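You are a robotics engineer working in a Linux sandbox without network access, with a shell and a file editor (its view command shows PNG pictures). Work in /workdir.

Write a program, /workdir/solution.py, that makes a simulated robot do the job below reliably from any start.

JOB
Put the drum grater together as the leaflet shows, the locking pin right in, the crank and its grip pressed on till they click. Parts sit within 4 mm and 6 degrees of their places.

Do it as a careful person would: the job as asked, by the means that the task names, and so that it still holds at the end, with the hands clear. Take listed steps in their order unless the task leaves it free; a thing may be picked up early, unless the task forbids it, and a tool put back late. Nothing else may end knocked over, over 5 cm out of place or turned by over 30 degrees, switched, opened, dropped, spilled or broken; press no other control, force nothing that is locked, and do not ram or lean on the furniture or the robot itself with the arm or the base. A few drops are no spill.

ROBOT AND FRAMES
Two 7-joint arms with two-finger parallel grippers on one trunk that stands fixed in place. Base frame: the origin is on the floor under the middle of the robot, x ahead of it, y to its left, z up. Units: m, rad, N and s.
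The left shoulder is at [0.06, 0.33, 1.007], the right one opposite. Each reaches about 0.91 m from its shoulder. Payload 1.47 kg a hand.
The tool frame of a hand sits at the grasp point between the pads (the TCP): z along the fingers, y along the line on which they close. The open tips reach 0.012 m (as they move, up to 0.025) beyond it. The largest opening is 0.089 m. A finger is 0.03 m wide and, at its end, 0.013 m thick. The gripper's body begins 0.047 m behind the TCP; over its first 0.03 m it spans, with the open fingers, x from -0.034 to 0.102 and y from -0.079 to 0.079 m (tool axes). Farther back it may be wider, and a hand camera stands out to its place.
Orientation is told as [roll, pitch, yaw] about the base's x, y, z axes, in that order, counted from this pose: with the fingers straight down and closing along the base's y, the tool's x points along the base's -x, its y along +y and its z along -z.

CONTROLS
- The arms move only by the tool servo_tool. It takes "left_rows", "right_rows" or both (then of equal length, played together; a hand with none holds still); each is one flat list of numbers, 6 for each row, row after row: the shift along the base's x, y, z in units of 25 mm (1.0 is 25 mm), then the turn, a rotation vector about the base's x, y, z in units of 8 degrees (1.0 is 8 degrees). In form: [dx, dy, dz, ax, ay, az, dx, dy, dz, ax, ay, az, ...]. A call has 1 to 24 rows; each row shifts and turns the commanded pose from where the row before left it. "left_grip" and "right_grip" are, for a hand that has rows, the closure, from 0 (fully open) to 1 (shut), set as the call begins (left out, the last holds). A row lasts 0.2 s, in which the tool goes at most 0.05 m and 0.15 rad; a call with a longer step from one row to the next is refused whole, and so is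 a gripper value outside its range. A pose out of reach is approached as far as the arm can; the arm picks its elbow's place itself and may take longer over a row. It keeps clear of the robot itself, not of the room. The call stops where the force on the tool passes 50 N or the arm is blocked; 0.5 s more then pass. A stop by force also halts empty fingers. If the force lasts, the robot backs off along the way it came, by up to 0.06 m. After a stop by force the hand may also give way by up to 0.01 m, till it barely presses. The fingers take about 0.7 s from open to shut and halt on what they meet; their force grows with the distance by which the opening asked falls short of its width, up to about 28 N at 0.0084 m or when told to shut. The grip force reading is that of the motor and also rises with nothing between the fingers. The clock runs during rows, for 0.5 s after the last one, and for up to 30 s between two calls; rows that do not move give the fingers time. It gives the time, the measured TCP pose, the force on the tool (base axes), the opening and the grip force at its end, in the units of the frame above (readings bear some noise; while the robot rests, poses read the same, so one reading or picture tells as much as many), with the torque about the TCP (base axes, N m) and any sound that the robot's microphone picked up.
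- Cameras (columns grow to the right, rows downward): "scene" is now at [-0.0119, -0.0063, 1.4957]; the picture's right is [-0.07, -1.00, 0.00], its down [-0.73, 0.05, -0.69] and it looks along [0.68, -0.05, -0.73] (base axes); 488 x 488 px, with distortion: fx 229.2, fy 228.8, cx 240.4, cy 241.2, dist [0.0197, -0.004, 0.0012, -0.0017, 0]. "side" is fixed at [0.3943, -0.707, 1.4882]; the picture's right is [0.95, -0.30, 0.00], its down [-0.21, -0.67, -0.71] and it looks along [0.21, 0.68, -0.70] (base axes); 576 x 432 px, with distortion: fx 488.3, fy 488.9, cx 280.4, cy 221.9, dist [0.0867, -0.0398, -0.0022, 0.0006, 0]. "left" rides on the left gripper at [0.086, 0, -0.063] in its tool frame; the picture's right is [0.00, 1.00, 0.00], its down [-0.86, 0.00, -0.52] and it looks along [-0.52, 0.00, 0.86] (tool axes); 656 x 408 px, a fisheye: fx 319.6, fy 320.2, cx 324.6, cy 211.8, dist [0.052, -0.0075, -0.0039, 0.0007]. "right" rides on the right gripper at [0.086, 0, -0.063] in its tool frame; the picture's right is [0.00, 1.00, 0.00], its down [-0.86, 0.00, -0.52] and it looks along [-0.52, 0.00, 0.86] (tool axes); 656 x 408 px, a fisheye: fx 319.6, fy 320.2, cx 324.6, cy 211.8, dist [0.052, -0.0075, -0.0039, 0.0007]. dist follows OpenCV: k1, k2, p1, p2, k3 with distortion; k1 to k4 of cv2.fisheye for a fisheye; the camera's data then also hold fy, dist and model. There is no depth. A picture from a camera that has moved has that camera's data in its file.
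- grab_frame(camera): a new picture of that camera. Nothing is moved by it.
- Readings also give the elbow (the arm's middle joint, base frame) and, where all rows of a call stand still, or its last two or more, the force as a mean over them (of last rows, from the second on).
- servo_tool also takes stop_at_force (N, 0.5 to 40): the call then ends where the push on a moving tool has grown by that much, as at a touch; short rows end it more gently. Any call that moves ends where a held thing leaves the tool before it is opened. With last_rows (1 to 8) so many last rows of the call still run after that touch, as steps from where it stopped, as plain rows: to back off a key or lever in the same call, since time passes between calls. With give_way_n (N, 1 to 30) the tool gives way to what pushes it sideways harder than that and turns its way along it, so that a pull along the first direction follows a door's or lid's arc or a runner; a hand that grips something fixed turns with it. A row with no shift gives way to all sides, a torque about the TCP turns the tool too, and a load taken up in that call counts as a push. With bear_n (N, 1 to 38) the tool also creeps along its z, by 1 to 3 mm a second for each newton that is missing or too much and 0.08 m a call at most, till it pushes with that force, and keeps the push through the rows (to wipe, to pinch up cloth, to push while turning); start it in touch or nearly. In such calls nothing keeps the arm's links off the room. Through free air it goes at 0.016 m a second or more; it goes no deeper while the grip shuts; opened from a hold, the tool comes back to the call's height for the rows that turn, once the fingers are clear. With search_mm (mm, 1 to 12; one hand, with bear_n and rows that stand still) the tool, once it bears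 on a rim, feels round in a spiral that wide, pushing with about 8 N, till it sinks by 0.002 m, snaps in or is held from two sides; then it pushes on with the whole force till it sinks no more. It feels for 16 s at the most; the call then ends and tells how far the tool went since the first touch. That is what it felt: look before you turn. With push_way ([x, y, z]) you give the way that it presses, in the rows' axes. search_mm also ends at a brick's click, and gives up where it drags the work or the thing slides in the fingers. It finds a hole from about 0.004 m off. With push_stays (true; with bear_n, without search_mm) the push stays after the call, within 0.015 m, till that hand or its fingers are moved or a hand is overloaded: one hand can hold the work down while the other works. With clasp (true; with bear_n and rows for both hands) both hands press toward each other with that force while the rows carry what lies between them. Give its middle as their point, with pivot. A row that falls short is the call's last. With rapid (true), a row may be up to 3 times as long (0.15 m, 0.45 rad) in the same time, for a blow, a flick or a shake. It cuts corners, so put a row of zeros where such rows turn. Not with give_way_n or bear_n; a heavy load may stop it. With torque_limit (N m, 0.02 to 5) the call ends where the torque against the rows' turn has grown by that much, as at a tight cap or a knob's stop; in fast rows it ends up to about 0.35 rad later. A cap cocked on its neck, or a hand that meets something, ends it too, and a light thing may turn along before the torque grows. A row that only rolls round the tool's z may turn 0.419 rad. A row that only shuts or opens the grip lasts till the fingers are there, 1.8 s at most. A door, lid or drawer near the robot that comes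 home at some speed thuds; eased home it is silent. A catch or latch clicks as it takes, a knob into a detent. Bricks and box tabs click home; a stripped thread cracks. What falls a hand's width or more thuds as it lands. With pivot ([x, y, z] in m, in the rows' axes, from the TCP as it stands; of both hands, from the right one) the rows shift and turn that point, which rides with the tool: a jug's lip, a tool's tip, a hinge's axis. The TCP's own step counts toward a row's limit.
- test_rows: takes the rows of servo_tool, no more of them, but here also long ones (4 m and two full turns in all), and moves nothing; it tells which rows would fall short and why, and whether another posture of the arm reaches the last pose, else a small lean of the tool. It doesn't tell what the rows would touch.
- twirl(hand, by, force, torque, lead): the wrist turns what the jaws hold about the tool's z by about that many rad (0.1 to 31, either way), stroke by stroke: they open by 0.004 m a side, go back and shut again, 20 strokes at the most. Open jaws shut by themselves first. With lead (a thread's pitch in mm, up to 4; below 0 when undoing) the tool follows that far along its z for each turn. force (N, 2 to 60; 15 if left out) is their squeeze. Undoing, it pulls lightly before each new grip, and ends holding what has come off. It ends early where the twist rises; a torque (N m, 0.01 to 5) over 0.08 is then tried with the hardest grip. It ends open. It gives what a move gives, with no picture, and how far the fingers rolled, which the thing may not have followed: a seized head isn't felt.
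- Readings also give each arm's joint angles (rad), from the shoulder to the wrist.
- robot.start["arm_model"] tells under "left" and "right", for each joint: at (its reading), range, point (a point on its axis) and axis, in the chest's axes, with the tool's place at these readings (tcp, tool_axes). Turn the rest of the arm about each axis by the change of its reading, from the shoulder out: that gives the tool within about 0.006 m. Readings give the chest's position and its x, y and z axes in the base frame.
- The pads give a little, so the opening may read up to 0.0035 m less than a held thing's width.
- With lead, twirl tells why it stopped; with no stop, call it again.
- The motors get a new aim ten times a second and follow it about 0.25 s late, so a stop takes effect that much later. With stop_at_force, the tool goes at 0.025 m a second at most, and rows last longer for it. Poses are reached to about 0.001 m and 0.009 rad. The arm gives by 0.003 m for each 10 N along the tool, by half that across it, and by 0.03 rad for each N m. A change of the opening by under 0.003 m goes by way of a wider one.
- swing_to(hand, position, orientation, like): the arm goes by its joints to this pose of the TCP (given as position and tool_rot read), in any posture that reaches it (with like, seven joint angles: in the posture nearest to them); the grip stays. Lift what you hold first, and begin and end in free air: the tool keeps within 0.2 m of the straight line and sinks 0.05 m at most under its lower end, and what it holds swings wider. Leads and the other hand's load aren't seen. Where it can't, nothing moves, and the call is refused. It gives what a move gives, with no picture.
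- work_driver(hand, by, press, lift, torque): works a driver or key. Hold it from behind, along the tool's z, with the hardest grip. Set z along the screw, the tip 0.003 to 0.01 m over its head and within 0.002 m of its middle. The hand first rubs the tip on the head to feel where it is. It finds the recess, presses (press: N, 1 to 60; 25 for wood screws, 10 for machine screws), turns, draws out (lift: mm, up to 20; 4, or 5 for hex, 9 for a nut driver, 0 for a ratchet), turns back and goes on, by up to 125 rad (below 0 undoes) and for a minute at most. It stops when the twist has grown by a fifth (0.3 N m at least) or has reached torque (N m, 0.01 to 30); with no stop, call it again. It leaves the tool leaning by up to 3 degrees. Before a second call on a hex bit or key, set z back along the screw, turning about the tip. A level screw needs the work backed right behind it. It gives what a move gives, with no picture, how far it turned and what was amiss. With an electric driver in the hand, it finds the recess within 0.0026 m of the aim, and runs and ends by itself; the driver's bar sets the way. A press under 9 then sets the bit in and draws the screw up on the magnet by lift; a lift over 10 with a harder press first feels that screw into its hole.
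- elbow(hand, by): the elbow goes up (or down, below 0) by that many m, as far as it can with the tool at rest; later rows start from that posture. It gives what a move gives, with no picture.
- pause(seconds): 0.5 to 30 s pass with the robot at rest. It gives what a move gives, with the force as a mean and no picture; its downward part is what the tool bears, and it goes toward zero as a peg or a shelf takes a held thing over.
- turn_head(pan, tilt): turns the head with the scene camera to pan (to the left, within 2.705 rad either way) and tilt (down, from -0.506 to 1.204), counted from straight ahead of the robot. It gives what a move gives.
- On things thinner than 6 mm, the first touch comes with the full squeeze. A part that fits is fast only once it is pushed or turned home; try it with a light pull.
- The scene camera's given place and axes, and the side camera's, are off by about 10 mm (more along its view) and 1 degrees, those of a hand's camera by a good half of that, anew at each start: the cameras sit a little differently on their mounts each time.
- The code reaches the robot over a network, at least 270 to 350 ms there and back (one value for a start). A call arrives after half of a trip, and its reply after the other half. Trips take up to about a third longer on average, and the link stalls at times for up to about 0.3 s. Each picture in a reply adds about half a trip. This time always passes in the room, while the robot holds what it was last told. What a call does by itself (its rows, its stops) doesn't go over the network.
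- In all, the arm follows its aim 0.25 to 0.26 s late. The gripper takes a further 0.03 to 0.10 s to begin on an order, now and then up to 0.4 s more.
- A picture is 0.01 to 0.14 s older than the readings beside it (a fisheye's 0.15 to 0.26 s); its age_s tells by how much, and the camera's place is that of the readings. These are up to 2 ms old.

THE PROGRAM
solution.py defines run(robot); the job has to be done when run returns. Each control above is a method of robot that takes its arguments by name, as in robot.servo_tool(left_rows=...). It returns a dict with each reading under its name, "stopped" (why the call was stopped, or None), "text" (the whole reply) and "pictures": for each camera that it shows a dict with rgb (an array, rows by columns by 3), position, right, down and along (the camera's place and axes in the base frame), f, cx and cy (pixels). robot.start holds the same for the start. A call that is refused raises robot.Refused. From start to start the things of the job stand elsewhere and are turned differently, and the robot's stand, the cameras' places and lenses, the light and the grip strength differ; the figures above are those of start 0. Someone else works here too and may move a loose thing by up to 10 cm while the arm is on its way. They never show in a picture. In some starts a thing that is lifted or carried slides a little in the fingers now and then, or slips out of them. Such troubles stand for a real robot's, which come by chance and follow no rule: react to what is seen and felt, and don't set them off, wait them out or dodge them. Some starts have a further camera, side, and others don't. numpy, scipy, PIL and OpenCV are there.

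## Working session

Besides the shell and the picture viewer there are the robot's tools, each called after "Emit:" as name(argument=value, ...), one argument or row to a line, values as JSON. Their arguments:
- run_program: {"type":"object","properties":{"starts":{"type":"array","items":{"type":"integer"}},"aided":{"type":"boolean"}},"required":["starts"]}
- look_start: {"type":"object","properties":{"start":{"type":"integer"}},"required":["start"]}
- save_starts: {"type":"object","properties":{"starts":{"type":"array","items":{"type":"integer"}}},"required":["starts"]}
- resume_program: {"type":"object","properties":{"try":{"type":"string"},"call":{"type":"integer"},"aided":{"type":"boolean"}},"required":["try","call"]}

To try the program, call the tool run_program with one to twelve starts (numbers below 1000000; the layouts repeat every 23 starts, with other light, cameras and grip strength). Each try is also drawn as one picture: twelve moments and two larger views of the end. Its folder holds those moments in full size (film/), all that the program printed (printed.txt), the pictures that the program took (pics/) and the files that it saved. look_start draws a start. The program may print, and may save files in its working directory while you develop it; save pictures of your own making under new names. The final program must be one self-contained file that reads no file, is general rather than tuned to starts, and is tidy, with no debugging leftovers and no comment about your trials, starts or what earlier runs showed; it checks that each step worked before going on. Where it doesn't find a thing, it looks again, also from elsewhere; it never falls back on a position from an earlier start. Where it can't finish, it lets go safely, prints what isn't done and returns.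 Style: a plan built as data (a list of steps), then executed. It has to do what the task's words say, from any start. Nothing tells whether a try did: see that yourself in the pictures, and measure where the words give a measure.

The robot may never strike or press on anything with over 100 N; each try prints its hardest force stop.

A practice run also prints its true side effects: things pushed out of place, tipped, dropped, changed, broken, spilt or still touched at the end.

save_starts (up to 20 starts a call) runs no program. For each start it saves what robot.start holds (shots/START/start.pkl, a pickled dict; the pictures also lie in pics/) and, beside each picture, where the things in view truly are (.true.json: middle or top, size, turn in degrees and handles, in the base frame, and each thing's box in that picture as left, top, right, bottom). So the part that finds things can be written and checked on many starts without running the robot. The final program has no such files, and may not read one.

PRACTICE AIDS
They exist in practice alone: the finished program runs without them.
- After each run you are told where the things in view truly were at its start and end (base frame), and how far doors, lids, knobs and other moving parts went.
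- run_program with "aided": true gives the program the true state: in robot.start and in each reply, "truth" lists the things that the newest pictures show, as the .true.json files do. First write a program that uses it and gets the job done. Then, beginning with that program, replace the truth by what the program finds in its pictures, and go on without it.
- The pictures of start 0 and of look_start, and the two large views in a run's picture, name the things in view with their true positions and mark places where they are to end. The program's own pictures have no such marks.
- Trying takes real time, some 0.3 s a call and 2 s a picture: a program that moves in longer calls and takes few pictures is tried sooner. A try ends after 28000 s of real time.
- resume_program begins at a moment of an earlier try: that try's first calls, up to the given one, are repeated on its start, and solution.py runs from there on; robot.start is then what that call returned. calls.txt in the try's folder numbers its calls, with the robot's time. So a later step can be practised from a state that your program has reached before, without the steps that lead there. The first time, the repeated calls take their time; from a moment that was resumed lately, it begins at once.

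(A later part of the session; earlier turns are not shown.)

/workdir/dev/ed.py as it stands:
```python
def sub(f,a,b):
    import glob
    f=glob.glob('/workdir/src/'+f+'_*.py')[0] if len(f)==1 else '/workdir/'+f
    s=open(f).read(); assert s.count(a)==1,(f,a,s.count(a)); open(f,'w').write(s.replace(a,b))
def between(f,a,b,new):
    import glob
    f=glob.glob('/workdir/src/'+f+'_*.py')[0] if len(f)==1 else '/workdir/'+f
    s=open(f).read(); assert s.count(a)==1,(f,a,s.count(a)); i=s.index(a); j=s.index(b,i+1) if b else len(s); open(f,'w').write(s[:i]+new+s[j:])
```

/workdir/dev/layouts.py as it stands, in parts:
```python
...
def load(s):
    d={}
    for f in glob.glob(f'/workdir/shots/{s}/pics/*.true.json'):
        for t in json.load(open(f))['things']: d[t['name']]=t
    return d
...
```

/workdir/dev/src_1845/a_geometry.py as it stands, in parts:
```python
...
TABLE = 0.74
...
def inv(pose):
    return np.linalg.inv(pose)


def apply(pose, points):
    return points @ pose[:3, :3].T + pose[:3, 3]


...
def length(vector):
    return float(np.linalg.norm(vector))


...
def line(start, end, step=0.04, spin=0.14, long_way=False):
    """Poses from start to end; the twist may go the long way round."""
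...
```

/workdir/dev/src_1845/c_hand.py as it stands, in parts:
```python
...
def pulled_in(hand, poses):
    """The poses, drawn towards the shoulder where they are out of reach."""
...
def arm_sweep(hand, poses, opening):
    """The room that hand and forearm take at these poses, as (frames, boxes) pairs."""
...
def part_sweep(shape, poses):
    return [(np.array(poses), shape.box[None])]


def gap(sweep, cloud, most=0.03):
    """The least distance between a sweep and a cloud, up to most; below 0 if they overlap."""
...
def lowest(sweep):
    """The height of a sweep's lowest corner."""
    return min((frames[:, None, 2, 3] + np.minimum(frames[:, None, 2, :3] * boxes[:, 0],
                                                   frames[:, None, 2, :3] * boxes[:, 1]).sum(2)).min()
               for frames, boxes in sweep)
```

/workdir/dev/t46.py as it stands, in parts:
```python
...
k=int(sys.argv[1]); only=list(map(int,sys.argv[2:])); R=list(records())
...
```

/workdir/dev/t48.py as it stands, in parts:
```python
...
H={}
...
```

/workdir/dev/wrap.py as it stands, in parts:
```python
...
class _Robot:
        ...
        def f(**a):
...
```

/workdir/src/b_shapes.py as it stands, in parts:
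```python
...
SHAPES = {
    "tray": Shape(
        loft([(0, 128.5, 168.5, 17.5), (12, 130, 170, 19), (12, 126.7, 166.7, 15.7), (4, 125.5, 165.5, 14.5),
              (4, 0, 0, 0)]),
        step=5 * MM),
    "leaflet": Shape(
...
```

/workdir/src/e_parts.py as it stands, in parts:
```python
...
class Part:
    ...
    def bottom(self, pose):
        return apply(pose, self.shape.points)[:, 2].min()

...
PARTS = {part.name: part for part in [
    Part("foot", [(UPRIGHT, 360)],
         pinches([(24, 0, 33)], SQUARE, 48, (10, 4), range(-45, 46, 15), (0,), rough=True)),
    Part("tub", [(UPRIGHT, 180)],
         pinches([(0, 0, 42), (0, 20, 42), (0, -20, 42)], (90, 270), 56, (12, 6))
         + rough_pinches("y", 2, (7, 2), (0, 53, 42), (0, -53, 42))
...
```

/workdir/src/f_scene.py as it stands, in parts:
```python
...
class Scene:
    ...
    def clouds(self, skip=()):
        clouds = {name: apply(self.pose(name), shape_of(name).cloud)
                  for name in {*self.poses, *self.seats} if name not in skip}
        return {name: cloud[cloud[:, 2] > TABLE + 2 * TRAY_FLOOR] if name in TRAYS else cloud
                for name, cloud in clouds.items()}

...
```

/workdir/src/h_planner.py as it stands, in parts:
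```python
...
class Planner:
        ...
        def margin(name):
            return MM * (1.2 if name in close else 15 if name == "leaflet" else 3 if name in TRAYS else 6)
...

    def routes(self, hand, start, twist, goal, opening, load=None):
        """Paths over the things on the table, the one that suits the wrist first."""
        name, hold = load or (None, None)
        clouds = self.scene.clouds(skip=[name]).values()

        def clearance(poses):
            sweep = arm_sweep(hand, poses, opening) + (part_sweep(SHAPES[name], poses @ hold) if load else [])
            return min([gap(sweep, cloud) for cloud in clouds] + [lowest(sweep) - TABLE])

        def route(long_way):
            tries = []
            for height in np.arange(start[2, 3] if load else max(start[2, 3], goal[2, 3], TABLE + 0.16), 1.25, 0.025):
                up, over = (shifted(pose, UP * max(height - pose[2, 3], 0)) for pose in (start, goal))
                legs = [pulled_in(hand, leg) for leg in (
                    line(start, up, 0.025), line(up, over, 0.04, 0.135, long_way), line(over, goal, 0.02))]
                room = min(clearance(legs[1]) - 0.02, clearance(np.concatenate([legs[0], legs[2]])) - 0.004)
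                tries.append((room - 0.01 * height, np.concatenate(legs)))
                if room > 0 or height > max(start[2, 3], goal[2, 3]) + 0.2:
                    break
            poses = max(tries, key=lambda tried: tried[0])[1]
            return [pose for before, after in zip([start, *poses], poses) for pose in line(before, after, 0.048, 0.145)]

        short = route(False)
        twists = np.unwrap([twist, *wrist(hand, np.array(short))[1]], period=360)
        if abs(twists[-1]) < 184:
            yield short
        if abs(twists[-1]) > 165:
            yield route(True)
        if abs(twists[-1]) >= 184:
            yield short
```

```bash
cd /workdir; for s in 83 85 86 87; do echo == $s; dev/L 033_start$s | sed -n '/insert crank/,/press drum/p' | grep -A14 "hang_crank\|home_in crank" | grep -v "elbow\|approach\|reach_down\|take \|in_place\|confirm\|next_move" | cut -c1-170; done
```

```text
== 83
221 457s home_in crank right 
222 462s . servo lx0 p[612.5 4.5 894.2] F[-0.3 3.7 2.1] w46.6 rx17 p[ 644.3 -127.1 916.7] F[ 0.7 -1.4 0.7] w12.1 T[ 4. 0. -7.] T[-8. 1. 8.] sf7 
223 464s . servo lx2 p[612.3 5.3 893.6] F[-0.6 4.4 2.3] w46.6 rx2 p[ 644.4 -125.2 916.8] F[-0.1 -3.6 1.1] w12.1 T[ -2. 1. -13.] T[-9. 1. 19.] sf10 heard: snap
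223 464s release right
224 465s . servo lx1 p[612.2 5.3 893.7] F[0.8 2.4 0.3] w46.6 rx1 p[ 644.4 -125.2 916.8] F[ 0.2 -2.6 -0.7] w12.1 
225 466s . servo lx0 p[612.1 5.7 893.6] F[0. 2.8 0.5] w46.6 rx1 p[ 644.3 -125.5 917.1] F[ 0.8 -2.3 -0.1] w18.8 
226 468s . servo lx0 p[612.1 5.4 893.6] F[0. 0.2 0.5] w46.6 rx8 p[ 639.4 -125.3 982.2] F[-1.2 0.8 0.1] w19.5 
226 468s release left
227 470s . servo lx1 p[612. 5. 893.8] F[-0.8 -1. -0.3] w62.8 
228 472s . servo lx8 p[611.7 5.8 959.1] F[ 1. -0.3 -0.2] w62.8 
228 472s side_views crank right
230 476s . servo lx14 p[ 465.3 411.2 1007.4] F[-0.1 -0.1 -0.2] w62.8 T[ 1. -1. 1.] 
233 485s . servo rx24 p[ 619.4 -147.7 982.4] F[ 0.2 -0.1 -0.5] w88.9 T[-1. 2. 2.] 
234 490s . servo rx19 p[ 604.4 -163.5 936.3] F[ 0.4 0.3 -0.6] w88.9 T[ 1. -3. 0.] 
--
259 543s hang_crank right
260 546s . servo rx12 p[ 595.9 -156.4 841.9] F[ 0.2 -0.3 -0.2] w22.8 T[14. 2. -2.] sf12 
260 546s release right
261 548s . servo rx1 p[ 595.9 -156.4 841.4] F[ 0. -1. 0.3] w38.4 
262 550s . servo rx7 p[ 562.5 -170.8 895. ] F[ 0. 0.1 -1.2] w38.7 
264 552s sight_part grip -> off1.7 merit0.69 est[-3.9 1. 1. ] true[-4.3 -0.1 -0.3] tilt90
264 552s inspect grip -> True
264 552s press drum right in
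== 85
222 450s home_in crank right 
223 455s . servo lx0 p[553.6 64.5 893.8] F[-0.7 2. 1.2] w46.1 rx15 p[601.3 -62.5 919.2] F[ 0.8 -2. -2.5] w12.2 T[ -7. -1. -19.] T[-10. -7. 11.] sf7 
224 456s . servo lx2 p[553.7 65. 893.8] F[-1.6 3.3 0.8] w46.1 rx2 p[601.7 -60.6 918.9] F[ 1. -3.2 -2. ] w12.2 T[-12. -3. -14.] T[-17. -9. 13.] sf10 heard: snap
224 456s release right
225 457s . servo lx1 p[553.7 65. 893.7] F[-1.5 3.4 0.8] w46.1 rx1 p[601.7 -60.6 918.9] F[ 0.9 -3. -2.2] w12.2 
226 458s . servo lx1 p[553.2 65.3 894.6] F[ 0. 1.3 -0.9] w46.1 rx1 p[601.6 -60.3 918.9] F[-1. -1.4 -0.8] w12.2 
227 459s . servo lx0 p[553. 65.6 894.1] F[ 0.4 1.2 -1.1] w46.1 rx1 p[601.9 -60.9 919. ] F[ 0.4 -1.4 1.7] w17.9 
228 462s . servo lx0 p[553.1 65.5 893.7] F[ 0.1 -0.5 -1.4] w46.1 rx7 p[595.6 -60.7 983.9] F[-0.1 -0.1 -0.1] w18.0 
228 462s release left
229 463s . servo lx1 p[553.2 65.2 894.2] F[-0.2 -0.3 0.3] w62.3 
230 465s . servo lx8 p[553.5 65. 958.2] F[-0.1 -0.1 0.3] w62.3 
230 465s side_views crank right
232 470s . servo lx15 p[ 467.9 412.3 1008.1] F[-0.2 0.7 -0.3] w62.3 T[0. 1. 1.] 
234 476s . servo rx24 p[577.5 -87.2 983.7] F[ 0. -0.6 0.3] w88.9 T[-1. 1. 1.] 
235 481s . servo rx19 p[ 564.8 -104.5 938. ] F[-0.5 -0.2 0. ] w88.9 T[-4. 2. 0.] 
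--
261 538s hang_crank right
262 541s . servo rx13 p[559.8 -97.9 842. ] F[0. 0.3 1.6] w23.1 T[25. 1. 2.] sf12 
262 541s release right
263 542s . servo rx1 p[559.5 -97.4 841.2] F[-0.5 0.6 0.6] w38.8 
264 545s . servo rx7 p[ 530.3 -116. 896.1] F[-0.4 -0.7 0.3] w38.8 
266 546s sight_part grip -> off2.2 merit0.68 est[-4.1 1.5 1.3] true[-3.8 2.3 -0.3] tilt90
266 546s inspect grip -> True
266 546s press drum right in
== 86
254 490s home_in crank right 
255 495s . servo lx0 p[523.7 80.1 892.6] F[-0.2 5.1 2.5] w45.9 rx15 p[549.9 -52.6 916.2] F[ 1.2 -1.8 -0.1] w11.8 T[-3. -3. 1.] T[ 0. -2. -11.] sf7 heard: snap
255 495s release right
256 496s . servo lx1 p[523.1 80.5 892.8] F[-0.4 1.5 0.3] w45.9 rx0 p[549.6 -52.1 916.3] F[ 1.3 -1.9 0.4] w11.8 
257 497s . servo lx0 p[523.9 80.7 893.4] F[ 1.1 1.3 -0.8] w45.9 rx1 p[549.6 -52.6 916.4] F[ 0.1 -2.7 0.7] w17.4 
258 499s . servo lx0 p[523.6 80.5 893. ] F[-0.4 0. -0.5] w45.9 rx7 p[544.3 -51. 980.9] F[ 0.5 -0.3 -0.5] w18.1 
258 499s release left
259 501s . servo lx1 p[523.5 80.6 893.1] F[ 0. -0.3 1.1] w62.3 
260 503s . servo lx8 p[523.8 80.4 958.2] F[-0.9 -0.2 0.6] w62.3 
260 503s side_views crank right
263 508s . servo lx14 p[ 467.9 410.1 1008.8] F[ 0.3 -0.6 -0.3] w62.3 T[ 1. 3. -1.] 
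265 515s . servo rx24 p[523.2 -71.9 981.6] F[ 0.2 -0.2 -0.6] w88.6 T[-4. 1. -4.] 
266 520s . servo rx19 p[508.3 -86.1 936.8] F[-0.4 -0.8 1.4] w88.6 T[-3. 2. 0.] 
270 525s . servo rx11 p[517.1 -88. 935.5] F[ 0.7 -0.3 0.1] w88.6 T[ 0. 4. -1.] 
--
290 571s hang_crank right
291 575s . servo rx13 p[501.2 -78.7 840.8] F[-0.5 -1. 1.6] w23.3 T[19. 0. 3.] sf12 
291 575s release right
292 576s . servo rx1 p[501.8 -78.7 839.9] F[-0.3 0.2 -0.2] w39.7 
293 579s . servo rx8 p[470.5 -92.1 895. ] F[-0.4 -0.9 0.1] w39.7 
295 580s sight_part grip -> off1.1 merit0.62 est[-4. -0.1 0.4] true[-4.1 -0.2 -0.3] tilt90
295 580s inspect grip -> True
295 580s press drum right in
== 87
195 383s home_in crank right 
196 388s . servo lx0 p[473.3 -27. 893.3] F[-0.5 2.5 2.1] w46.0 rx17 p[ 530.4 -157. 938.2] F[ 0.7 -1.8 0.6] w12.1 T[12. 0. 7.] T[-11. 2. 6.] sf7 
197 389s . servo lx2 p[473.2 -26.9 893.3] F[1.5 3.1 0.7] w46.0 rx2 p[ 530.3 -155.8 938.6] F[ 0.1 -3.6 1.2] w12.1 T[ 4. -1. 17.] T[-14. 3. 3.] sf10 heard: snap
197 389s release right
198 390s . servo lx1 p[473. -26.7 893.3] F[0.5 1.3 0.3] w46.0 rx1 p[ 530.1 -155.6 938.6] F[-0.6 -1.8 0.3] w12.1 
199 391s . servo lx0 p[473.1 -26.9 893.3] F[0.6 0.7 0. ] w46.0 rx1 p[ 530.2 -154.8 938.8] F[ 0.2 0.4 -0.4] w28.2 
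200 392s . servo lx0 p[473.1 -26.9 893.3] F[0.5 0.6 0.4] w46.0 rx8 p[ 532.2 -156. 941. ] F[-0.3 0.2 0.2] w28.2 
200 392s release left
201 394s . servo lx1 p[473.1 -26.8 893.2] F[-0.1 -0.2 0.2] w62.4 
202 396s . servo lx8 p[473.5 -27.3 958.5] F[-0.7 0.3 0.2] w62.4 
202 396s side_views crank right
204 400s . servo lx15 p[ 467. 409.7 1007.1] F[0.7 0.2 0. ] w62.4 T[3. 8. 1.] 
205 402s unwind right 131.04 0.09
207 405s . servo rx10 p[ 546.4 -317.8 977.6] F[ 0. 0.3 -0.4] w28.2 
--
236 466s hang_crank right
237 469s . servo rx13 p[ 463.4 -189.1 842.4] F[ 0.9 -1.6 2.7] w23.3 T[17. -5. -4.] sf12 
237 469s release right
238 470s . servo rx1 p[ 463.9 -189.2 842.5] F[-1.1 -0.8 0.1] w23.3 
239 471s . servo rx1 p[ 463.9 -189.6 842.2] F[-0.2 -0.1 -0.3] w39.6 
240 474s . servo rx7 p[ 433.1 -204.8 897.4] F[ 1.2 0.1 -0.1] w39.6 
242 475s sight_part grip -> off1.8 merit0.69 est[-3.7 1.2 1.3] true[-4.4 -0.9 -0.3] tilt90
242 475s inspect grip -> True
242 475s press drum right in
```

```bash
cd /workdir/dev; cat drp.py; cat t46.py; cat t47.py; ls /tmp/*.pkl | head -30
```

```text
from vis import *
def records():
    for d in sorted(glob.glob('/workdir/runs/*/drops.pkl')):
        run=d.split('/')[-2]; L=loadviews(run)
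        for r in pickle.load(open(d,'rb')):
            r['run']=run; r['L']=L; r['t']=[t for k,t in r['truth'].items() if k.split()[-1]==r['part']][0]; r['c']=np.array(r['t']['centre'])
            yield r
def setup(r):
    S=Scene(r['mounts']); S.poses,S.seats,S.footprints,S.cradles=dict(r['poses']),dict(r['seats']),r['footprints'],r['cradles']; S.marks={'x':None}; S.handled={r['part']}
    V=[mk(l,r['mounts']) for l in r['L'][r['first']:r['first']+8]]; B=[mk(l,r['mounts']) for l in r['L'][2:10]]
    return S,V,B
from drp import *
import os
k=int(sys.argv[1]); only=list(map(int,sys.argv[2:])); R=list(records())
def show(a,S):
    P=S.poses[a.part]@a.grasp.pose; Q=a.target@a.grasp.pose; f=lambda T:f'{np.degrees(np.arccos(-T[2,2])):.0f}'
    return f"{a.part}{'' if a.final else '*'}{'T' if a.tips else ''}{'R' if a.grasp.rough else ''} {a.hand[0]} c{a.cost:.1f} {f(P)}>{f(Q)}"
for i,r in enumerate(R):
    if (i not in only if only else i%2!=k) or r['c'][2]<0.7: continue
    S,V,B=setup(r); n=r['part']; t0=time.time(); step=STEPS[n]
    for q in R:
        if q['run']==r['run'] and q['first']<r['first']: S.poses.pop(q['part'],None)
    f=f"/workdir/dev/falls/{r['run']}_{n}.pkl"
    if not os.path.exists(f): continue
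    S.poses[n]=PARTS[n].levelled(pickle.load(open(f,'rb')))
    for s in FITTINGS[:FITTINGS.index(step)]: S.seats[s.part]=s.home; S.poses.pop(s.part,None)
    PL=Planner(S); out=[]
    try:
        for _ in range(6):
            m=PL.next_move(step); out.append(show(m,S))
            if m.final: break
            if m.tips: break
            S.poses[m.part]=m.target
    except Setback as e: out.append('FAIL '+str(e))
    print(i,r['run'][-2:],n,r['t']['tilt'],' | '.join(out),'%.0fs'%(time.time()-t0),flush=True)
from vis import *
H={}
for s in map(int,sys.argv[1:]):
    poses,fp,cr,M=pickle.load(open(f'/tmp/scene{s}.pkl','rb')); S=Scene(M); S.poses,S.footprints,S.cradles=poses,fp,cr; PL=Planner(S); out=[]; t=time.time()
    f=f'/tmp/moves{s}.pkl'; import os
    if not os.path.exists(f):
        moves=[]
        for k in range(8):
            m,path=PL.foot_move(FITTINGS)
            if m is None: break
            m=PL.unblocking(m); moves.append((dict(S.poses),dict(S.seats),m)); S.poses[m.part]=m.target
        for st in FITTINGS:
            for k in range(6):
                m=PL.next_move(st); moves.append((dict(S.poses),dict(S.seats),m)); S.poses[m.part]=m.target
                if m.final: S.seats[st.part]=st.home; break
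        pickle.dump(moves,open(f,'wb'))
    t=time.time()
    for S.poses,S.seats,m in pickle.load(open(f,'rb')):
        if m.part=='foot': continue
        start=shifted(S.poses[m.part]@m.grasp.pose,UP*LIFT); goal=shifted(m.target@m.grasp.pose,m.entry); hold=inv(m.grasp.pose)
        R=next(PL.routes(m.hand,start,wrist(m.hand,start)[1],goal,m.grasp.width,(m.part,hold)))
        z=np.array([PARTS[m.part].bottom(p@hold)-TABLE for p in R])*1e3; H.setdefault(m.part+'*'*(not m.final),[]).append((z.mean(),z.max(),z[-1]))
        out.append(f"{m.part[:3]}{'' if m.final else '*'} {z.mean():.0f}/{z.max():.0f}")
    print(s%23,f'{time.time()-t:.0f}s',' '.join(out),flush=True)
print({k:np.mean(v,0).round() for k,v in H.items()})
/tmp/cal_022_start11.pkl
/tmp/cal_022_start17.pkl
/tmp/cal_022_start18.pkl
/tmp/cal_022_start4.pkl
/tmp/cal_023_start2.pkl
/tmp/cal_023_start5.pkl
/tmp/cal_023_start6.pkl
/tmp/cal_023_start8.pkl
/tmp/cal_023_start9.pkl
/tmp/fall_031_start71_crank.pkl
/tmp/fall_031_start71_grip.pkl
/tmp/fall_031_start71_hopper.pkl
/tmp/fall_031_start71_housing.pkl
/tmp/fall_031_start71_pin.pkl
/tmp/fall_031_start71_pusher.pkl
/tmp/fall_031_start71_tub.pkl
/tmp/fall_031_start73_column.pkl
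/tmp/fall_031_start73_crank.pkl
/tmp/fall_031_start73_drum.pkl
/tmp/fall_031_start73_housing.pkl
/tmp/fall_031_start73_tub.pkl
/tmp/fall_031_start74_crank.pkl
/tmp/fall_031_start74_drum.pkl
/tmp/fall_031_start74_pin.pkl
/tmp/fall_031_start75_column.pkl
/tmp/fall_031_start75_drum.pkl
/tmp/fall_031_start75_housing.pkl
/tmp/fall_031_start75_pin.pkl
/tmp/fall_031_start75_tub.pkl
/tmp/fall_031_start76_column.pkl
```

```bash
cd /workdir/dev; cat > t50.py <<'EOF'
from vis import *
rows=[]
for d in sorted(glob.glob('/workdir/runs/*/drops.pkl')):
    for r in pickle.load(open(d,'rb')):
        t=[t for k,t in r['truth'].items() if k.split()[-1]==r['part']][0]; c=np.array(t['centre']); P=PARTS[r['part']]
        mid=apply(r['held'],P.shape.middle); f=apply(inv(r['poses']['foot']),c)*1e3; fh=apply(inv(r['poses']['foot']),mid)*1e3
        rows.append((P.bottom(r['held'])-TABLE,f"{d.split('/')[-2][-2:]} {r['part']:8s} h{(P.bottom(r['held'])-TABLE)*1e3:4.0f} moved{length((c-mid)[:2])*1e3:4.0f} z{(c[2]-TABLE)*1e3:5.0f} tilt{t['tilt']:4} heldfoot{fh[:2].round()} foot{f[:2].round()}"))
for _,s in sorted(rows): print(s)
EOF
python t50.py; export OMP_NUM_THREADS=1 OPENBLAS_NUM_THREADS=1; (timeout 560 python t46.py 0 > /tmp/a.txt 2>&1 &  timeout 560 python t46.py 1 > /tmp/b.txt 2>&1; wait); sort -n /tmp/a.txt /tmp/b.txt | cut -c1-170
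```

```text
73 tub      h  47 moved  18 z   38 tilt  20 heldfoot[-67.  97.] foot[-49.  93.]
76 tub      h  52 moved  45 z   40 tilt  77 heldfoot[-182.    0.] foot[-145.  -26.]
76 grip     h  54 moved  92 z   16 tilt  90 heldfoot[329. -11.] foot[375.  70.]
73 grip     h  56 moved  11 z   16 tilt  90 heldfoot[231.  -9.] foot[224.  -1.]
73 pusher   h  57 moved  79 z   22 tilt  89 heldfoot[366. 161.] foot[443. 143.]
72 grip     h  60 moved 103 z   17 tilt 117 heldfoot[221. -20.] foot[118. -23.]
72 pin      h  61 moved  15 z   12 tilt  90 heldfoot[-233.  -43.] foot[-232.  -28.]
73 drum     h  66 moved  13 z   28 tilt  90 heldfoot[-284.   52.] foot[-297.   53.]
76 column   h  70 moved  60 z   15 tilt  90 heldfoot[ 75. 119.] foot[ 85. 178.]
75 column   h  70 moved  64 z   21 tilt  83 heldfoot[-94.  24.] foot[-157.   16.]
71 tub      h  74 moved   1 z   33 tilt   5 heldfoot[-203.  108.] foot[-204.  108.]
73 column   h  74 moved   4 z   52 tilt   0 heldfoot[-177.  -60.] foot[-180.  -58.]
71 housing  h  81 moved 102 z   30 tilt  97 heldfoot[ 25. 104.] foot[-78. 110.]
76 drum     h  89 moved  35 z   34 tilt  84 heldfoot[-158.   31.] foot[-148.   65.]
71 pusher   h  95 moved   1 z   45 tilt   0 heldfoot[277. 111.] foot[276. 112.]
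75 housing  h  97 moved  53 z   66 tilt  82 heldfoot[204.  43.] foot[207. -10.]
71 crank    h  97 moved  33 z   12 tilt  90 heldfoot[186.   1.] foot[154.   5.]
71 grip     h  99 moved  71 z   16 tilt  90 heldfoot[254. -37.] foot[251.  34.]
74 grip     h 101 moved  66 z   16 tilt  90 heldfoot[187.   3.] foot[253.  -4.]
73 housing  h 105 moved 141 z   44 tilt  90 heldfoot[41. 75.] foot[121. 191.]
76 housing  h 112 moved1299 z -711 tilt  82 heldfoot[204.  91.] foot[  183. -1208.]
72 hopper   h 113 moved  38 z   21 tilt   0 heldfoot[264. 121.] foot[269. 158.]
73 crank    h 115 moved 127 z   19 tilt  11 heldfoot[158.  24.] foot[160. 151.]
75 tub      h 124 moved   4 z   33 tilt   5 heldfoot[-239.  118.] foot[-239.  114.]
75 drum     h 124 moved  28 z   28 tilt  90 heldfoot[-294.   41.] foot[-321.   47.]
71 hopper   h 133 moved  58 z   28 tilt  86 heldfoot[138.  40.] foot[188.  70.]
72 drum     h 133 moved  38 z   28 tilt  90 heldfoot[-297.   46.] foot[-334.   53.]
74 drum     h 133 moved  28 z   28 tilt  90 heldfoot[-268.   23.] foot[-295.   18.]
74 hopper   h 135 moved  57 z   21 tilt   0 heldfoot[352. 179.] foot[295. 179.]
74 crank    h 135 moved  31 z   16 tilt 128 heldfoot[216.  45.] foot[185.  46.]
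74 pin      h 135 moved  56 z   12 tilt  83 heldfoot[-177.  -45.] foot[-178.   11.]
73 hopper   h 143 moved   2 z   17 tilt   0 heldfoot[142.  48.] foot[140.  49.]
76 hopper   h 143 moved  12 z   28 tilt  86 heldfoot[ 10. 134.] foot[ 17. 125.]
73 pin      h 149 moved   5 z   25 tilt 117 heldfoot[-76. -63.] foot[-71. -63.]
75 grip     h 174 moved 325 z -728 tilt  90 heldfoot[248. -58.] foot[443. 203.]
74 pusher   h 177 moved 147 z   17 tilt  90 heldfoot[168.  10.] foot[106. 143.]
75 pusher   h 183 moved  41 z   21 tilt  90 heldfoot[308.  19.] foot[282.  51.]
72 pusher   h 205 moved  29 z   17 tilt  90 heldfoot[ 87. -85.] foot[115. -77.]
71 pin      h 215 moved  17 z   18 tilt 105 heldfoot[ 24. -87.] foot[ 27. -70.]
75 pin      h 234 moved  20 z   19 tilt 107 heldfoot[ 24. -87.] foot[ 23. -67.]
72 crank    h 235 moved 235 z   19 tilt  11 heldfoot[213. -32.] foot[113. 181.]
75 crank    h 235 moved  41 z   44 tilt   7 heldfoot[132.  29.] foot[115.  67.]
71 drum     h 249 moved  51 z   28 tilt  90 heldfoot[-267.   82.] foot[-262.  133.]
0 71 tub 5 tub l c1.2 5>0 0s
1 71 housing 97 housing* l c8.4 6>6 | housing*R l c13.7 38>61 | housing l c1.9 15>15 3s
2 71 pin 105 pin r c1.9 32>18 0s
3 71 drum 90 drum l c2.0 0>0 0s
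4 71 crank 90 crank*R r c5.5 15>15 | crank r c2.7 15>5 1s
5 71 grip 90 hopper* r c1.8 0>0 | grip r c1.4 15>15 0s
6 71 hopper 86 hopper*TR r c4.5 25>30 5s
7 71 pusher 0 pusher r c1.3 0>0 0s
8 72 pin 90 pin l c2.0 18>18 0s
9 72 drum 90 drum l c1.2 0>0 0s
10 72 crank 11 crank*R r c10.5 19>19 | crank*R r c8.2 46>45 | crank r c1.4 15>5 21s
11 72 grip 117 grip*R r c5.2 28>0 | grip r c1.4 15>15 1s
12 72 hopper 0 hopper r c2.2 15>15 0s
13 72 pusher 90 pusher r c6.0 60>30 0s
14 73 tub 20 tub r c1.8 16>15 0s
15 73 column 0 column r c1.3 0>0 0s
16 73 housing 90 housing* r c8.3 15>15 | housing r c4.9 45>45 1s
18 73 drum 90 drum l c1.2 0>0 0s
19 73 crank 11 crank*R r c7.4 46>45 | crank r c1.7 15>5 1s
20 73 grip 90 grip r c1.3 15>15 0s
21 73 hopper 0 hopper r c7.7 60>60 4s
22 73 pusher 89 pusher*R r c9.2 28>60 | pusher r c1.1 0>0 1s
23 74 pin 83 pin l c1.3 13>18 0s
24 74 drum 90 drum l c1.0 0>0 0s
25 74 crank 128 crank*R r c5.1 12>30 | crank r c1.7 15>5 1s
26 74 grip 90 grip r c1.6 11>15 0s
27 74 hopper 0 hopper r c1.2 0>0 0s
28 74 pusher 90 pusher*R r c7.5 0>0 | pusher*R r c7.6 30>60 | pusher r c1.1 0>0 3s
29 75 tub 5 tub l c1.1 4>0 0s
30 75 column 83 column l c5.3 38>45 1s
31 75 housing 82 housing l c4.8 37>45 0s
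32 75 pin 107 pin r c2.0 34>18 0s
33 75 drum 90 drum l c1.1 0>0 0s
36 75 pusher 90 pusher*R r c7.3 0>0 | pusher r c5.3 60>30 3s
37 76 tub 77 tub*R l c8.8 47>30 | tub l c1.4 15>15 0s
38 76 column 90 column*R r c8.7 1>1 | column*R r c8.6 30>60 | column r c0.9 0>0 6s
40 76 drum 84 drum l c1.2 6>0 0s
41 76 grip 90 grip r c1.3 15>15 0s
42 76 hopper 86 hopper*TR r c8.1 4>60 12s
```

```bash
cd /workdir/dev; cat t48.py | head -20; ls /tmp/moves*.pkl | wc -l; grep -n "lowest(" ../src/*.py; sed -i 's/goal=shifted(m.target@m.grasp.pose,m.entry); hold/goal=shifted(m.target@m.grasp.pose,m.entry+unit(m.entry)*[0.025,0.025,0]); hold/' t47.py; python - <<'EOF'
s=open('t47.py').read()
s=s.replace("""        out.append(f"{m.part[:3]}""","""        P=np.array(R); sw=arm_sweep(m.hand,P,m.grasp.width)+part_sweep(SHAPES[m.part],P@hold); g=min(gap(sw,c) for c in S.clouds(skip=[m.part]).values())
        H.setdefault('rows',[]).append((len(R),g*1e3,(z>60).mean()*100))
        out.append(f"g{g*1e3:.0f} "*(g<0.008)+f"{m.part[:3]}""").replace("*(g<0.008)","*int(g<0.008)")
open('t47.py','w').write(s)
EOF
ls /tmp/moves*.pkl | sed 's/[^0-9]//g' | tr '\n' ' '; timeout 500 python t47.py $(ls /tmp/moves*.pkl | sed 's/[^0-9]//g' | head -12)
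```

```text
from vis import *
H={}
for s in map(int,sys.argv[1:]):
    poses,fp,cr,M=pickle.load(open(f'/tmp/scene{s}.pkl','rb')); S=Scene(M); S.poses,S.footprints,S.cradles=poses,fp,cr; PL=Planner(S); out=[]; t=time.time()
    f=f'/tmp/moves{s}.pkl'; import os
    if not os.path.exists(f):
        moves=[]
        for k in range(8):
            m,path=PL.foot_move(FITTINGS)
            if m is None: break
            m=PL.unblocking(m); moves.append((dict(S.poses),dict(S.seats),m)); S.poses[m.part]=m.target
        for st in FITTINGS:
            for k in range(6):
                m=PL.next_move(st); moves.append((dict(S.poses),dict(S.seats),m)); S.poses[m.part]=m.target
                if m.final: S.seats[st.part]=st.home; break
        pickle.dump(moves,open(f,'wb'))
    t=time.time()
    for S.poses,S.seats,m in pickle.load(open(f,'rb')):
        if m.part=='foot': continue
        start=shifted(S.poses[m.part]@m.grasp.pose,UP*LIFT); goal=shifted(m.target@m.grasp.pose,m.entry+unit(m.entry)*[0.025,0.025,0]); out+=['INF']*bool(np.isinf(strain(m.hand,goal))); hold=inv(m.grasp.pose)
23
../src/c_hand.py:96:def lowest(sweep):
../src/h_planner.py:68:        return lowest(arm_sweep(hand, [pose], width)) < self.scene.floor(pose[:2, 3]) + MM
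../src/h_planner.py:283:            return min([gap(sweep, cloud) for cloud in clouds] + [lowest(sweep) - TABLE])
23 24 25 26 27 28 29 30 31 32 33 34 35 36 37 38 39 40 41 42 43 44 45 0 3s tub* 45/49 tub 69/74 col 66/70 hou* 80/95 hou 139/149 pin 89/99 dru 79/122 cra 85/134 gri 51/72 hop 195/224 pus 202/249
1 2s tub* 67/74 tub 66/70 col 86/95 hou 125/145 pin 89/99 dru 79/122 cra 85/134 gri 50/72 hop 179/224 pus 198/249
2 2s tub 70/74 col 88/99 hou 119/145 pin 89/99 dru 79/122 cra 86/134 gri 51/72 hop 189/224 pus 202/249
3 3s tub 101/124 col 82/95 hou 135/145 pin 89/99 dru 80/122 cra 76/134 gri 50/72 hop 179/224 g5 pus 177/245
4 2s tub 48/56 col 89/99 hou 131/145 pin 89/99 dru 80/122 cra 86/134 gri 51/72 hop 189/224 pus 204/249
5 2s tub 41/56 col 84/95 hou 135/145 pin 88/99 dru 80/122 cra 86/134 gri 51/72 hop 186/224 pus 201/245
6 2s tub 103/124 col 82/95 hou 136/149 pin 89/99 dru 79/122 cra 89/134 pus* 27/29 gri 51/72 hop 170/224 pus 195/249
7 2s tub 51/56 col 63/70 hou 132/149 pin 89/99 dru 80/122 pus* 43/49 cra 85/134 gri 86/99 hop 189/245 pus 185/245
8 2s tub 89/99 col 85/95 hou 132/149 pin 89/99 dru 79/122 cra* 27/29 cra 86/134 pus* 27/29 gri 102/124 hop 183/224 pus 192/249
9 2s tub 104/124 col 83/95 hou* 42/45 hou 134/145 pin 89/99 dru 79/122 cra 86/134 gri 51/72 hop 189/245 pus 177/245
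10 1s tub 47/56 col 87/99 hou 132/149 pin 88/99 dru 80/122 cra 86/134 hop* 27/29 gri 51/72 hop 187/224 pus 201/245
11 1s tub 69/74 col 89/99 hou 129/149 pin 89/99 dru 79/122 cra 85/134 gri 50/72 hop 197/245 pus 191/245
{'tub*': array([56., 62., 27.]), 'rows': array([14., 22., 74.]), 'tub': array([71., 82., 56.]), 'column': array([82., 92., 60.]), 'housing*': array([61., 70., 27.]), 'housing': array([132., 147., 128.]), 'pin': array([89., 99., 88.]), 'drum': array([ 80., 122., 122.]), 'crank': array([ 85., 134., 134.]), 'grip': array([58., 78., 72.]), 'hopper': array([186., 229., 217.]), 'pusher': array([194., 247., 236.]), 'pusher*': array([32., 36., 28.]), 'crank*': array([27., 29., 29.]), 'hopper*': array([27., 29., 29.])}
```

```bash
cd /workdir/dev; cat > e2.py <<'EOF'
from ed import *
between('c','def lowest(sweep):',None,'''def lowest(sweep):
    """The height of a sweep's lowest corner at each of its poses."""
    return np.min([(frames[:, None, 2, 3] + (frames[:, None, None, 2, :3] * boxes).min(2).sum(2)).min(1)
                   for frames, boxes in sweep], 0)


def rise(sweep, cloud, margin):
    """How far each of a sweep's poses has to go up to pass over a cloud and the table by a margin."""
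    needed = np.maximum(TABLE + margin - lowest(sweep), 0)
    for frames, boxes in sweep:
        for i, pose in enumerate(frames):
            local = apply(inv(pose), cloud)[:, None, None]
            slabs = (local - boxes - [[-margin], [margin]]) / (pose[2, :3] + 1e-9)
            enters, leaves = slabs.min(2).max(2), slabs.max(2).min(2)
            needed[i] = leaves[enters < leaves].max(initial=needed[i])
    return needed


''')
sub('h',"return lowest(arm_sweep(hand, [pose], width)) < self","return lowest(arm_sweep(hand, [pose], width))[0] < self")
between('h','    def routes(self','        short = route(False)','''    def routes(self, hand, start, twist, goal, opening, load=None):
        """Paths over the things on the table, the one that suits the wrist first; a load is kept low."""
        name, hold = load or (None, None)
        cloud = np.vstack([np.zeros((0, 3)), *self.scene.clouds(skip=[name]).values()])
        ends = start[2, 3], goal[2, 3]

        def route(long_way):
            poses = np.array([start, *line(start, goal, 0.04, 0.135, long_way)])
            poses[1:-1, 2, 3] = min(ends) if load else max(*ends, TABLE + 0.16)
            order = np.arange(len(poses))
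            ramps = np.maximum(np.abs(order - order[:, None]) - 1, 0) * 1.5 * length((goal - start)[:2, 3]) / order[-1]
            near = cloud[cKDTree(poses[:, :2, 3]).query(cloud[:, :2])[0] < 0.4]
            for _ in range(3):
                sweep = arm_sweep(hand, poses, opening) + (part_sweep(SHAPES[name], poses @ hold) if load else [])
                heights = np.minimum(poses[:, 2, 3] + rise(sweep, near, 0.018), max(ends) + 0.2)
                heights = np.maximum(poses[:, 2, 3], (heights - ramps).max(1))
                poses[:, 2, 3] = np.minimum(np.maximum.accumulate(heights), np.maximum.accumulate(heights[::-1])[::-1])
                poses = pulled_in(hand, poses)
            poses = pulled_in(hand, [*line(start, poses[0], 0.025), *poses[1:], *line(poses[-1], goal, 0.02)])
            return [pose for before, after in zip([start, *poses], poses) for pose in line(before, after, 0.048, 0.145)]

''')
EOF
python e2.py; tail -c 300 ../src/c_hand.py | cat -A | tail -5; timeout 500 python t47.py $(seq 23 34)
```

```text
            enters, leaves = slabs.min(2).max(2), slabs.max(2).min(2)$
            needed[i] = leaves[enters < leaves].max(initial=needed[i])$
    return needed$
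$
$
0 31s tub* 31/33 tub 63/68 col 59/62 hou* 58/71 hou 82/130 pin 136/183 dru 93/122 cra 112/140 gri 55/72 hop 142/221 pus 151/240
1 19s tub* 61/69 tub 60/62 col 62/84 hou 103/130 pin 139/188 dru 93/122 cra 105/140 gri 52/72 hop 169/218 pus 176/239
2 19s tub 61/66 col 72/84 hou 98/130 pin 79/88 dru 92/122 cra 108/142 gri 54/72 hop 173/218 pus 152/239
3 28s tub 77/112 col 76/84 hou 74/138 pin 79/88 dru 99/122 cra 65/135 gri 52/72 hop 162/218 g5 pus 187/239
4 17s tub 56/60 col 75/84 hou 90/130 pin 131/175 dru 99/122 cra 109/142 gri 54/72 hop 157/218 pus 144/239
5 21s tub 42/56 col 64/84 hou 83/135 pin 134/175 dru 100/122 cra 110/142 gri 56/72 hop 153/218 pus 144/239
6 16s tub 90/114 col 76/84 hou 90/130 pin 74/88 dru 92/122 cra 112/142 pus* 39/43 gri 63/72 hop 173/218 pus 172/239
7 17s tub 53/56 col 58/62 hou 104/130 pin 136/183 dru 99/122 pus* 41/45 cra 108/140 gri 78/94 hop 163/218 pus 182/239
8 20s tub 53/56 col 77/84 hou 107/130 pin 79/88 dru 92/122 cra* 28/30 cra 109/141 pus* 39/41 gri 90/104 hop 148/220 pus 175/239
9 28s tub 90/114 col 76/84 hou* 26/30 hou 110/134 pin 74/88 dru 86/122 cra 110/142 gri 59/72 hop 168/218 pus 187/239
10 20s tub 44/56 col 74/84 hou 87/130 pin 80/88 dru 100/122 cra 113/142 hop* 37/39 gri 63/72 hop 176/218 pus 145/239
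11 20s tub 64/69 col 67/84 hou 94/130 pin 137/184 dru 93/122 cra 104/140 gri 52/72 hop 170/218 pus 181/239
{'tub*': array([46., 51., 27.]), 'rows': array([13., 22., 70.]), 'tub': array([63., 74., 56.]), 'column': array([70., 80., 60.]), 'housing*': array([42., 50., 27.]), 'housing': array([ 94., 131., 128.]), 'pin': array([107., 135.,  88.]), 'drum': array([ 95., 122., 122.]), 'crank': array([105., 141., 134.]), 'grip': array([61., 76., 72.]), 'hopper': array([163., 218., 217.]), 'pusher': array([166., 239., 236.]), 'pusher*': array([40., 43., 28.]), 'crank*': array([28., 30., 29.]), 'hopper*': array([37., 39., 29.])}
```

```bash
cd /workdir/dev; cat > e3.py <<'EOF'
from ed import *
between('c','        for i, pose in enumerate(frames):','    return needed','''        padded = (boxes + [[-margin], [margin]])[..., None]
        for i, pose in enumerate(frames):
            slabs = (apply(inv(pose), cloud).T.copy() - padded) / (pose[2, :3, None] + 1e-9)
            enters, leaves = slabs.min(1).max(1), slabs.max(1).min(1)
            needed[i] = leaves[enters < leaves].max(initial=needed[i])
''')
between('h','            poses = np.array([start, *line(start, goal, 0.04','            poses = pulled_in(hand, [*line','''            poses = np.array([start, *line(start, goal, 0.03 if load else 0.04, 0.135, long_way)])
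            poses[1:-1, 2, 3] = min(ends) if load else max(*ends, TABLE + 0.16)
            order = np.arange(len(poses))
            ramps = np.abs(order - order[:, None]) * 2 * length((goal - start)[:2, 3]) / order[-1]
            for _ in range(3):
                sweep = arm_sweep(hand, poses, opening) + (part_sweep(SHAPES[name], poses @ hold) if load else [])
                heights = np.minimum(poses[:, 2, 3] + rise(sweep, cloud, 0.015 if load else 0.02), max(ends) + 0.2)
                heights = (heights - ramps).max(1)
                poses[:, 2, 3] = np.minimum(np.maximum.accumulate(heights), np.maximum.accumulate(heights[::-1])[::-1])
                poses = pulled_in(hand, poses)
''')
s=open('t47.py').read()
s=s.replace("P=np.array(R); sw","P=np.array([q for a,b in zip(R,R[1:]) for q in line(a,b,0.008,0.04)]); sw").replace("g<0.008","g<0.010")
open('t47.py','w').write(s)
EOF
python e3.py;  timeout 500 python t47.py $(seq 23 45)
```

```text
0 5s tub* 28/29 tub 57/65 col 50/60 hou* 41/67 hou 69/128 pin 65/88 g4 dru 58/122 cra 65/134 gri 35/72 hop 108/217 pus 106/236
1 3s tub* 48/65 tub 50/59 col 48/81 hou 73/128 pin 93/184 dru 60/122 cra 60/134 gri 34/72 hop 120/217 g5 pus 122/236
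2 2s tub 52/62 col 60/81 hou 68/128 pin 60/88 g3 dru 52/122 cra 67/134 gri 35/72 g10 hop 135/217 pus 114/236
3 4s tub 35/56 col 70/81 g10 hou 59/132 g-1 pin 59/88 g3 dru 58/122 cra 53/134 gri 35/72 g8 hop 125/217 g5 pus 178/236
4 3s tub 44/56 col 59/81 hou 65/128 pin 63/88 dru 60/122 cra 60/134 gri 35/72 hop 116/217 g8 pus 102/236
5 4s tub 34/56 g7 col 45/80 hou 63/130 pin 66/88 g3 dru 57/122 cra 66/134 gri 37/72 hop 113/217 pus 104/236
6 3s tub 68/111 col 69/81 g7 hou 75/128 g3 pin 55/88 g6 dru 55/122 cra 82/134 pus* 30/34 gri 46/72 g10 hop 168/217 pus 126/236
7 3s tub 40/56 col 41/60 hou 88/128 pin 66/88 g2 dru 55/122 pus* 28/42 cra 63/134 gri 50/93 hop 116/217 pus 168/236
8 3s tub 35/56 col 68/81 g5 hou 81/128 g-1 pin 56/88 g5 dru 56/122 cra* 25/29 cra 68/134 pus* 26/29 gri 65/101 g6 hop 102/217 pus 145/236
9 3s tub 77/111 col 73/81 hou* 22/27 hou 96/130 g2 pin 54/88 g5 dru 53/122 cra 69/134 gri 37/72 hop 142/217 pus 175/236
10 3s tub 35/56 g7 col 51/81 g2 hou 58/128 pin 66/88 g4 dru 57/122 cra 63/134 hop* 26/29 gri 42/72 hop 132/217 pus 107/236
11 2s tub 57/66 col 50/81 hou 68/128 pin 93/184 dru 57/122 cra 60/134 gri 34/72 hop 150/217 pus 159/236
12 4s tub 52/111 col 53/82 g3 hou 82/128 g8 pin 56/88 g6 dru 51/122 cra* 26/29 cra 77/134 pus* 27/29 gri 39/72 hop 158/217 g6 pus 122/236
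13 4s tub 53/63 g5 col 65/81 hou 63/129 pin 68/88 dru 60/122 cra 58/134 gri 38/72 g10 hop 111/217 pus 111/236
14 4s tub 39/56 g1 col 49/81 hou* 28/29 hou 55/128 g1 pin 56/97 g5 dru 55/122 cra 55/134 gri 35/72 hop 143/217 g1 pus 182/236
15 3s tub 34/56 col 48/60 hou 90/128 g6 pin 55/88 g4 dru 50/122 cra 79/134 gri 37/72 hop 111/217 pus 117/236
16 4s col* 23/25 tub 33/56 g6 col 63/81 hou 87/128 pin 38/88 g6 dru 51/122 cra 68/134 gri 36/72 hop 128/217 g6 pus 125/236
17 3s tub 35/56 col 51/81 g9 hou 74/128 pin* 26/29 pin 58/88 g4 dru 52/122 cra 77/134 gri 37/72 hop 133/217 g6 pus 171/236
18 3s tub 34/56 g4 col 64/81 hou 95/128 g10 pin 87/178 g3 dru 56/122 cra 68/134 gri 36/72 hop 113/217 pus 143/236
19 4s tub 52/62 col 46/60 hou 75/128 g4 pin 61/88 g3 dru 56/122 cra 74/134 gri 34/72 hop 141/217 pus 181/236
20 3s tub* 27/27 tub 35/56 col 55/81 g7 hou 64/128 pin 61/88 g4 dru 55/122 cra 71/134 gri 37/72 hop 108/217 g7 pus 116/236
21 4s tub 55/65 col 54/81 hou 90/129 pin 59/88 g4 dru 58/122 cra 64/134 pus* 32/42 gri 60/88 g9 hop 110/217 g6 pus 139/236
22 5s col* 29/34 hou* 22/25 tub 59/65 col 54/81 hou 89/128 g9 pin 90/168 dru 60/122 cra 53/134 gri 34/72 hop 145/217 pus 109/236
{'tub*': array([34., 41., 26.]), 'rows': array([15., 13., 42.]), 'tub': array([46., 66., 56.]), 'column': array([56., 77., 60.]), 'housing*': array([28., 37., 27.]), 'housing': array([ 75., 128., 128.]), 'pin': array([ 65., 104.,  88.]), 'drum': array([ 56., 122., 122.]), 'crank': array([ 66., 134., 134.]), 'grip': array([40., 75., 72.]), 'hopper': array([127., 217., 217.]), 'pusher': array([136., 236., 236.]), 'pusher*': array([28., 35., 28.]), 'crank*': array([26., 29., 29.]), 'hopper*': array([26., 29., 29.]), 'column*': array([26., 30., 27.]), 'pin*': array([26., 29., 29.])}
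```

```bash
cd /workdir/dev; cat > e4.py <<'EOF'
from ed import *
between('h','            poses = np.array([start, *line(start, goal, 0.03','            poses = pulled_in(hand, [*line','''            poses = np.array([start, *line(start, goal, 0.03 if load else 0.04, 0.135, long_way)])
            heights = np.full(len(poses), min(ends) if load else max(*ends, TABLE + 0.16))
            order = np.arange(len(poses))
            slope = 2 * length((goal - start)[:2, 3]) / order[-1]
            ramps = slope * np.maximum(np.abs(order - order[:, None]) - 1, 0)
            for _ in range(3):
                poses[:, 2, 3] = heights
                poses = pulled_in(hand, poses)
                sweep = arm_sweep(hand, poses, opening) + (part_sweep(SHAPES[name], poses @ hold) if load else [])
                rises = rise(sweep, cloud, 0.013 if load else 0.02)
                needed = np.minimum(heights + rises, max(ends) + 0.2) * (rises > 0)
                heights = np.max([heights, ends[0] - slope * order, ends[1] - slope * order[::-1],
                                  *(needed - ramps).T], 0)
                heights = np.minimum(np.maximum.accumulate(heights), np.maximum.accumulate(heights[::-1])[::-1])
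            poses[:, 2, 3] = heights
''')
EOF
python e4.py;  timeout 500 python t47.py $(seq 23 45)
```

```text
0 6s tub* 26/29 tub 58/63 col 50/60 hou* 43/65 hou 71/128 pin 66/88 dru 62/122 cra 64/134 gri 35/72 hop 113/217 pus 115/236
1 4s tub* 49/61 tub 51/57 col 48/79 hou 75/128 pin 104/178 dru 61/122 cra 61/134 gri 34/72 hop 134/217 pus 127/236
2 3s tub 53/59 col 60/79 hou 75/128 pin 62/88 dru 59/122 cra 67/134 gri 35/72 hop 145/217 pus 122/236
3 7s tub 34/56 col 70/79 hou 60/130 pin 61/88 dru 62/122 cra 53/134 gri 34/72 hop 132/217 g5 pus 177/236
4 4s tub 40/56 col 63/79 hou 70/128 pin 65/88 dru 63/122 cra 66/134 gri 35/72 hop 119/217 pus 110/236
5 4s tub 33/56 col 48/79 hou 63/128 pin 69/88 dru 66/122 cra 70/134 gri 36/72 hop 112/217 pus 111/236
6 3s tub 75/109 col 72/79 hou 78/128 pin 58/88 dru 59/122 cra 88/134 pus* 30/32 gri 48/72 hop 164/217 pus 133/236
7 3s tub 38/56 col 45/60 hou 89/128 pin 68/88 dru 63/122 pus* 32/40 cra 62/134 gri 54/90 hop 127/217 pus 184/236
8 3s tub 34/56 col 73/79 hou 83/128 pin 58/88 dru 59/122 cra* 25/29 cra 73/134 pus* 26/29 gri 72/99 hop 110/217 pus 157/236
9 4s tub 80/109 col 71/79 hou* 22/25 hou 97/128 pin 56/88 dru 56/122 cra 70/134 gri 36/72 hop 155/217 pus 178/236
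10 3s tub 35/56 col 55/79 hou 61/128 pin 69/88 dru 66/122 cra 65/134 hop* 26/29 gri 44/72 hop 143/217 pus 109/236
11 4s tub 58/64 col 50/79 hou 66/128 pin 65/88 dru 64/122 cra 61/134 gri 34/72 hop 164/217 pus 174/236
12 5s tub 59/107 col 56/80 hou 89/128 pin 58/88 dru 54/122 cra* 26/29 cra 77/134 pus* 27/29 gri 37/72 hop 162/217 pus 132/236
13 6s tub 55/61 col 68/79 hou 64/128 pin 68/88 dru 63/122 cra 56/134 gri 39/72 hop 123/217 pus 119/236
14 6s tub 39/56 col 52/79 hou* 26/29 hou 57/128 pin 59/90 dru 59/122 cra 55/134 gri 35/72 hop 150/217 g2 pus 181/236
15 4s tub 33/56 col 53/60 hou 93/128 pin 58/88 dru 57/122 cra 80/134 gri 37/72 hop 112/217 pus 126/236
16 5s col* 23/25 tub 32/56 col 69/79 hou 95/128 pin 36/88 dru 54/122 cra 77/134 gri 36/72 hop 124/217 pus 134/236
17 3s tub 35/56 col 53/79 hou 80/128 pin* 26/29 pin 61/88 dru 59/122 cra 78/134 gri 37/72 hop 145/217 g6 pus 178/236
18 2s tub 33/56 col 67/79 hou 97/128 pin 100/170 dru 59/122 cra 70/134 gri 36/72 hop 123/217 pus 153/236
19 4s tub 55/60 col 47/60 hou 77/128 pin 64/88 dru 60/122 cra 74/134 gri 35/72 hop 155/217 pus 177/236
20 3s tub* 25/25 tub 36/56 col 57/79 hou 69/128 pin 63/88 dru 59/122 cra 77/134 gri 37/72 hop 113/217 pus 126/236
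21 3s tub 56/61 col 57/79 hou 91/128 pin 62/88 dru 62/122 cra 65/134 pus* 34/40 gri 65/86 hop 118/217 pus 150/236
22 4s col* 29/32 hou* 22/25 tub 58/63 col 55/79 hou 95/128 pin 69/88 dru 68/122 cra 53/134 gri 34/72 hop 156/217 pus 117/236
{'tub*': array([34., 39., 26.]), 'rows': array([15., 14., 46.]), 'tub': array([47., 65., 56.]), 'column': array([58., 76., 60.]), 'housing*': array([28., 36., 27.]), 'housing': array([ 78., 128., 128.]), 'pin': array([65., 95., 88.]), 'drum': array([ 61., 122., 122.]), 'crank': array([ 68., 134., 134.]), 'grip': array([40., 74., 72.]), 'hopper': array([135., 217., 217.]), 'pusher': array([143., 236., 236.]), 'pusher*': array([30., 34., 28.]), 'crank*': array([25., 29., 29.]), 'hopper*': array([26., 29., 29.]), 'column*': array([26., 29., 27.]), 'pin*': array([26., 29., 29.])}
```

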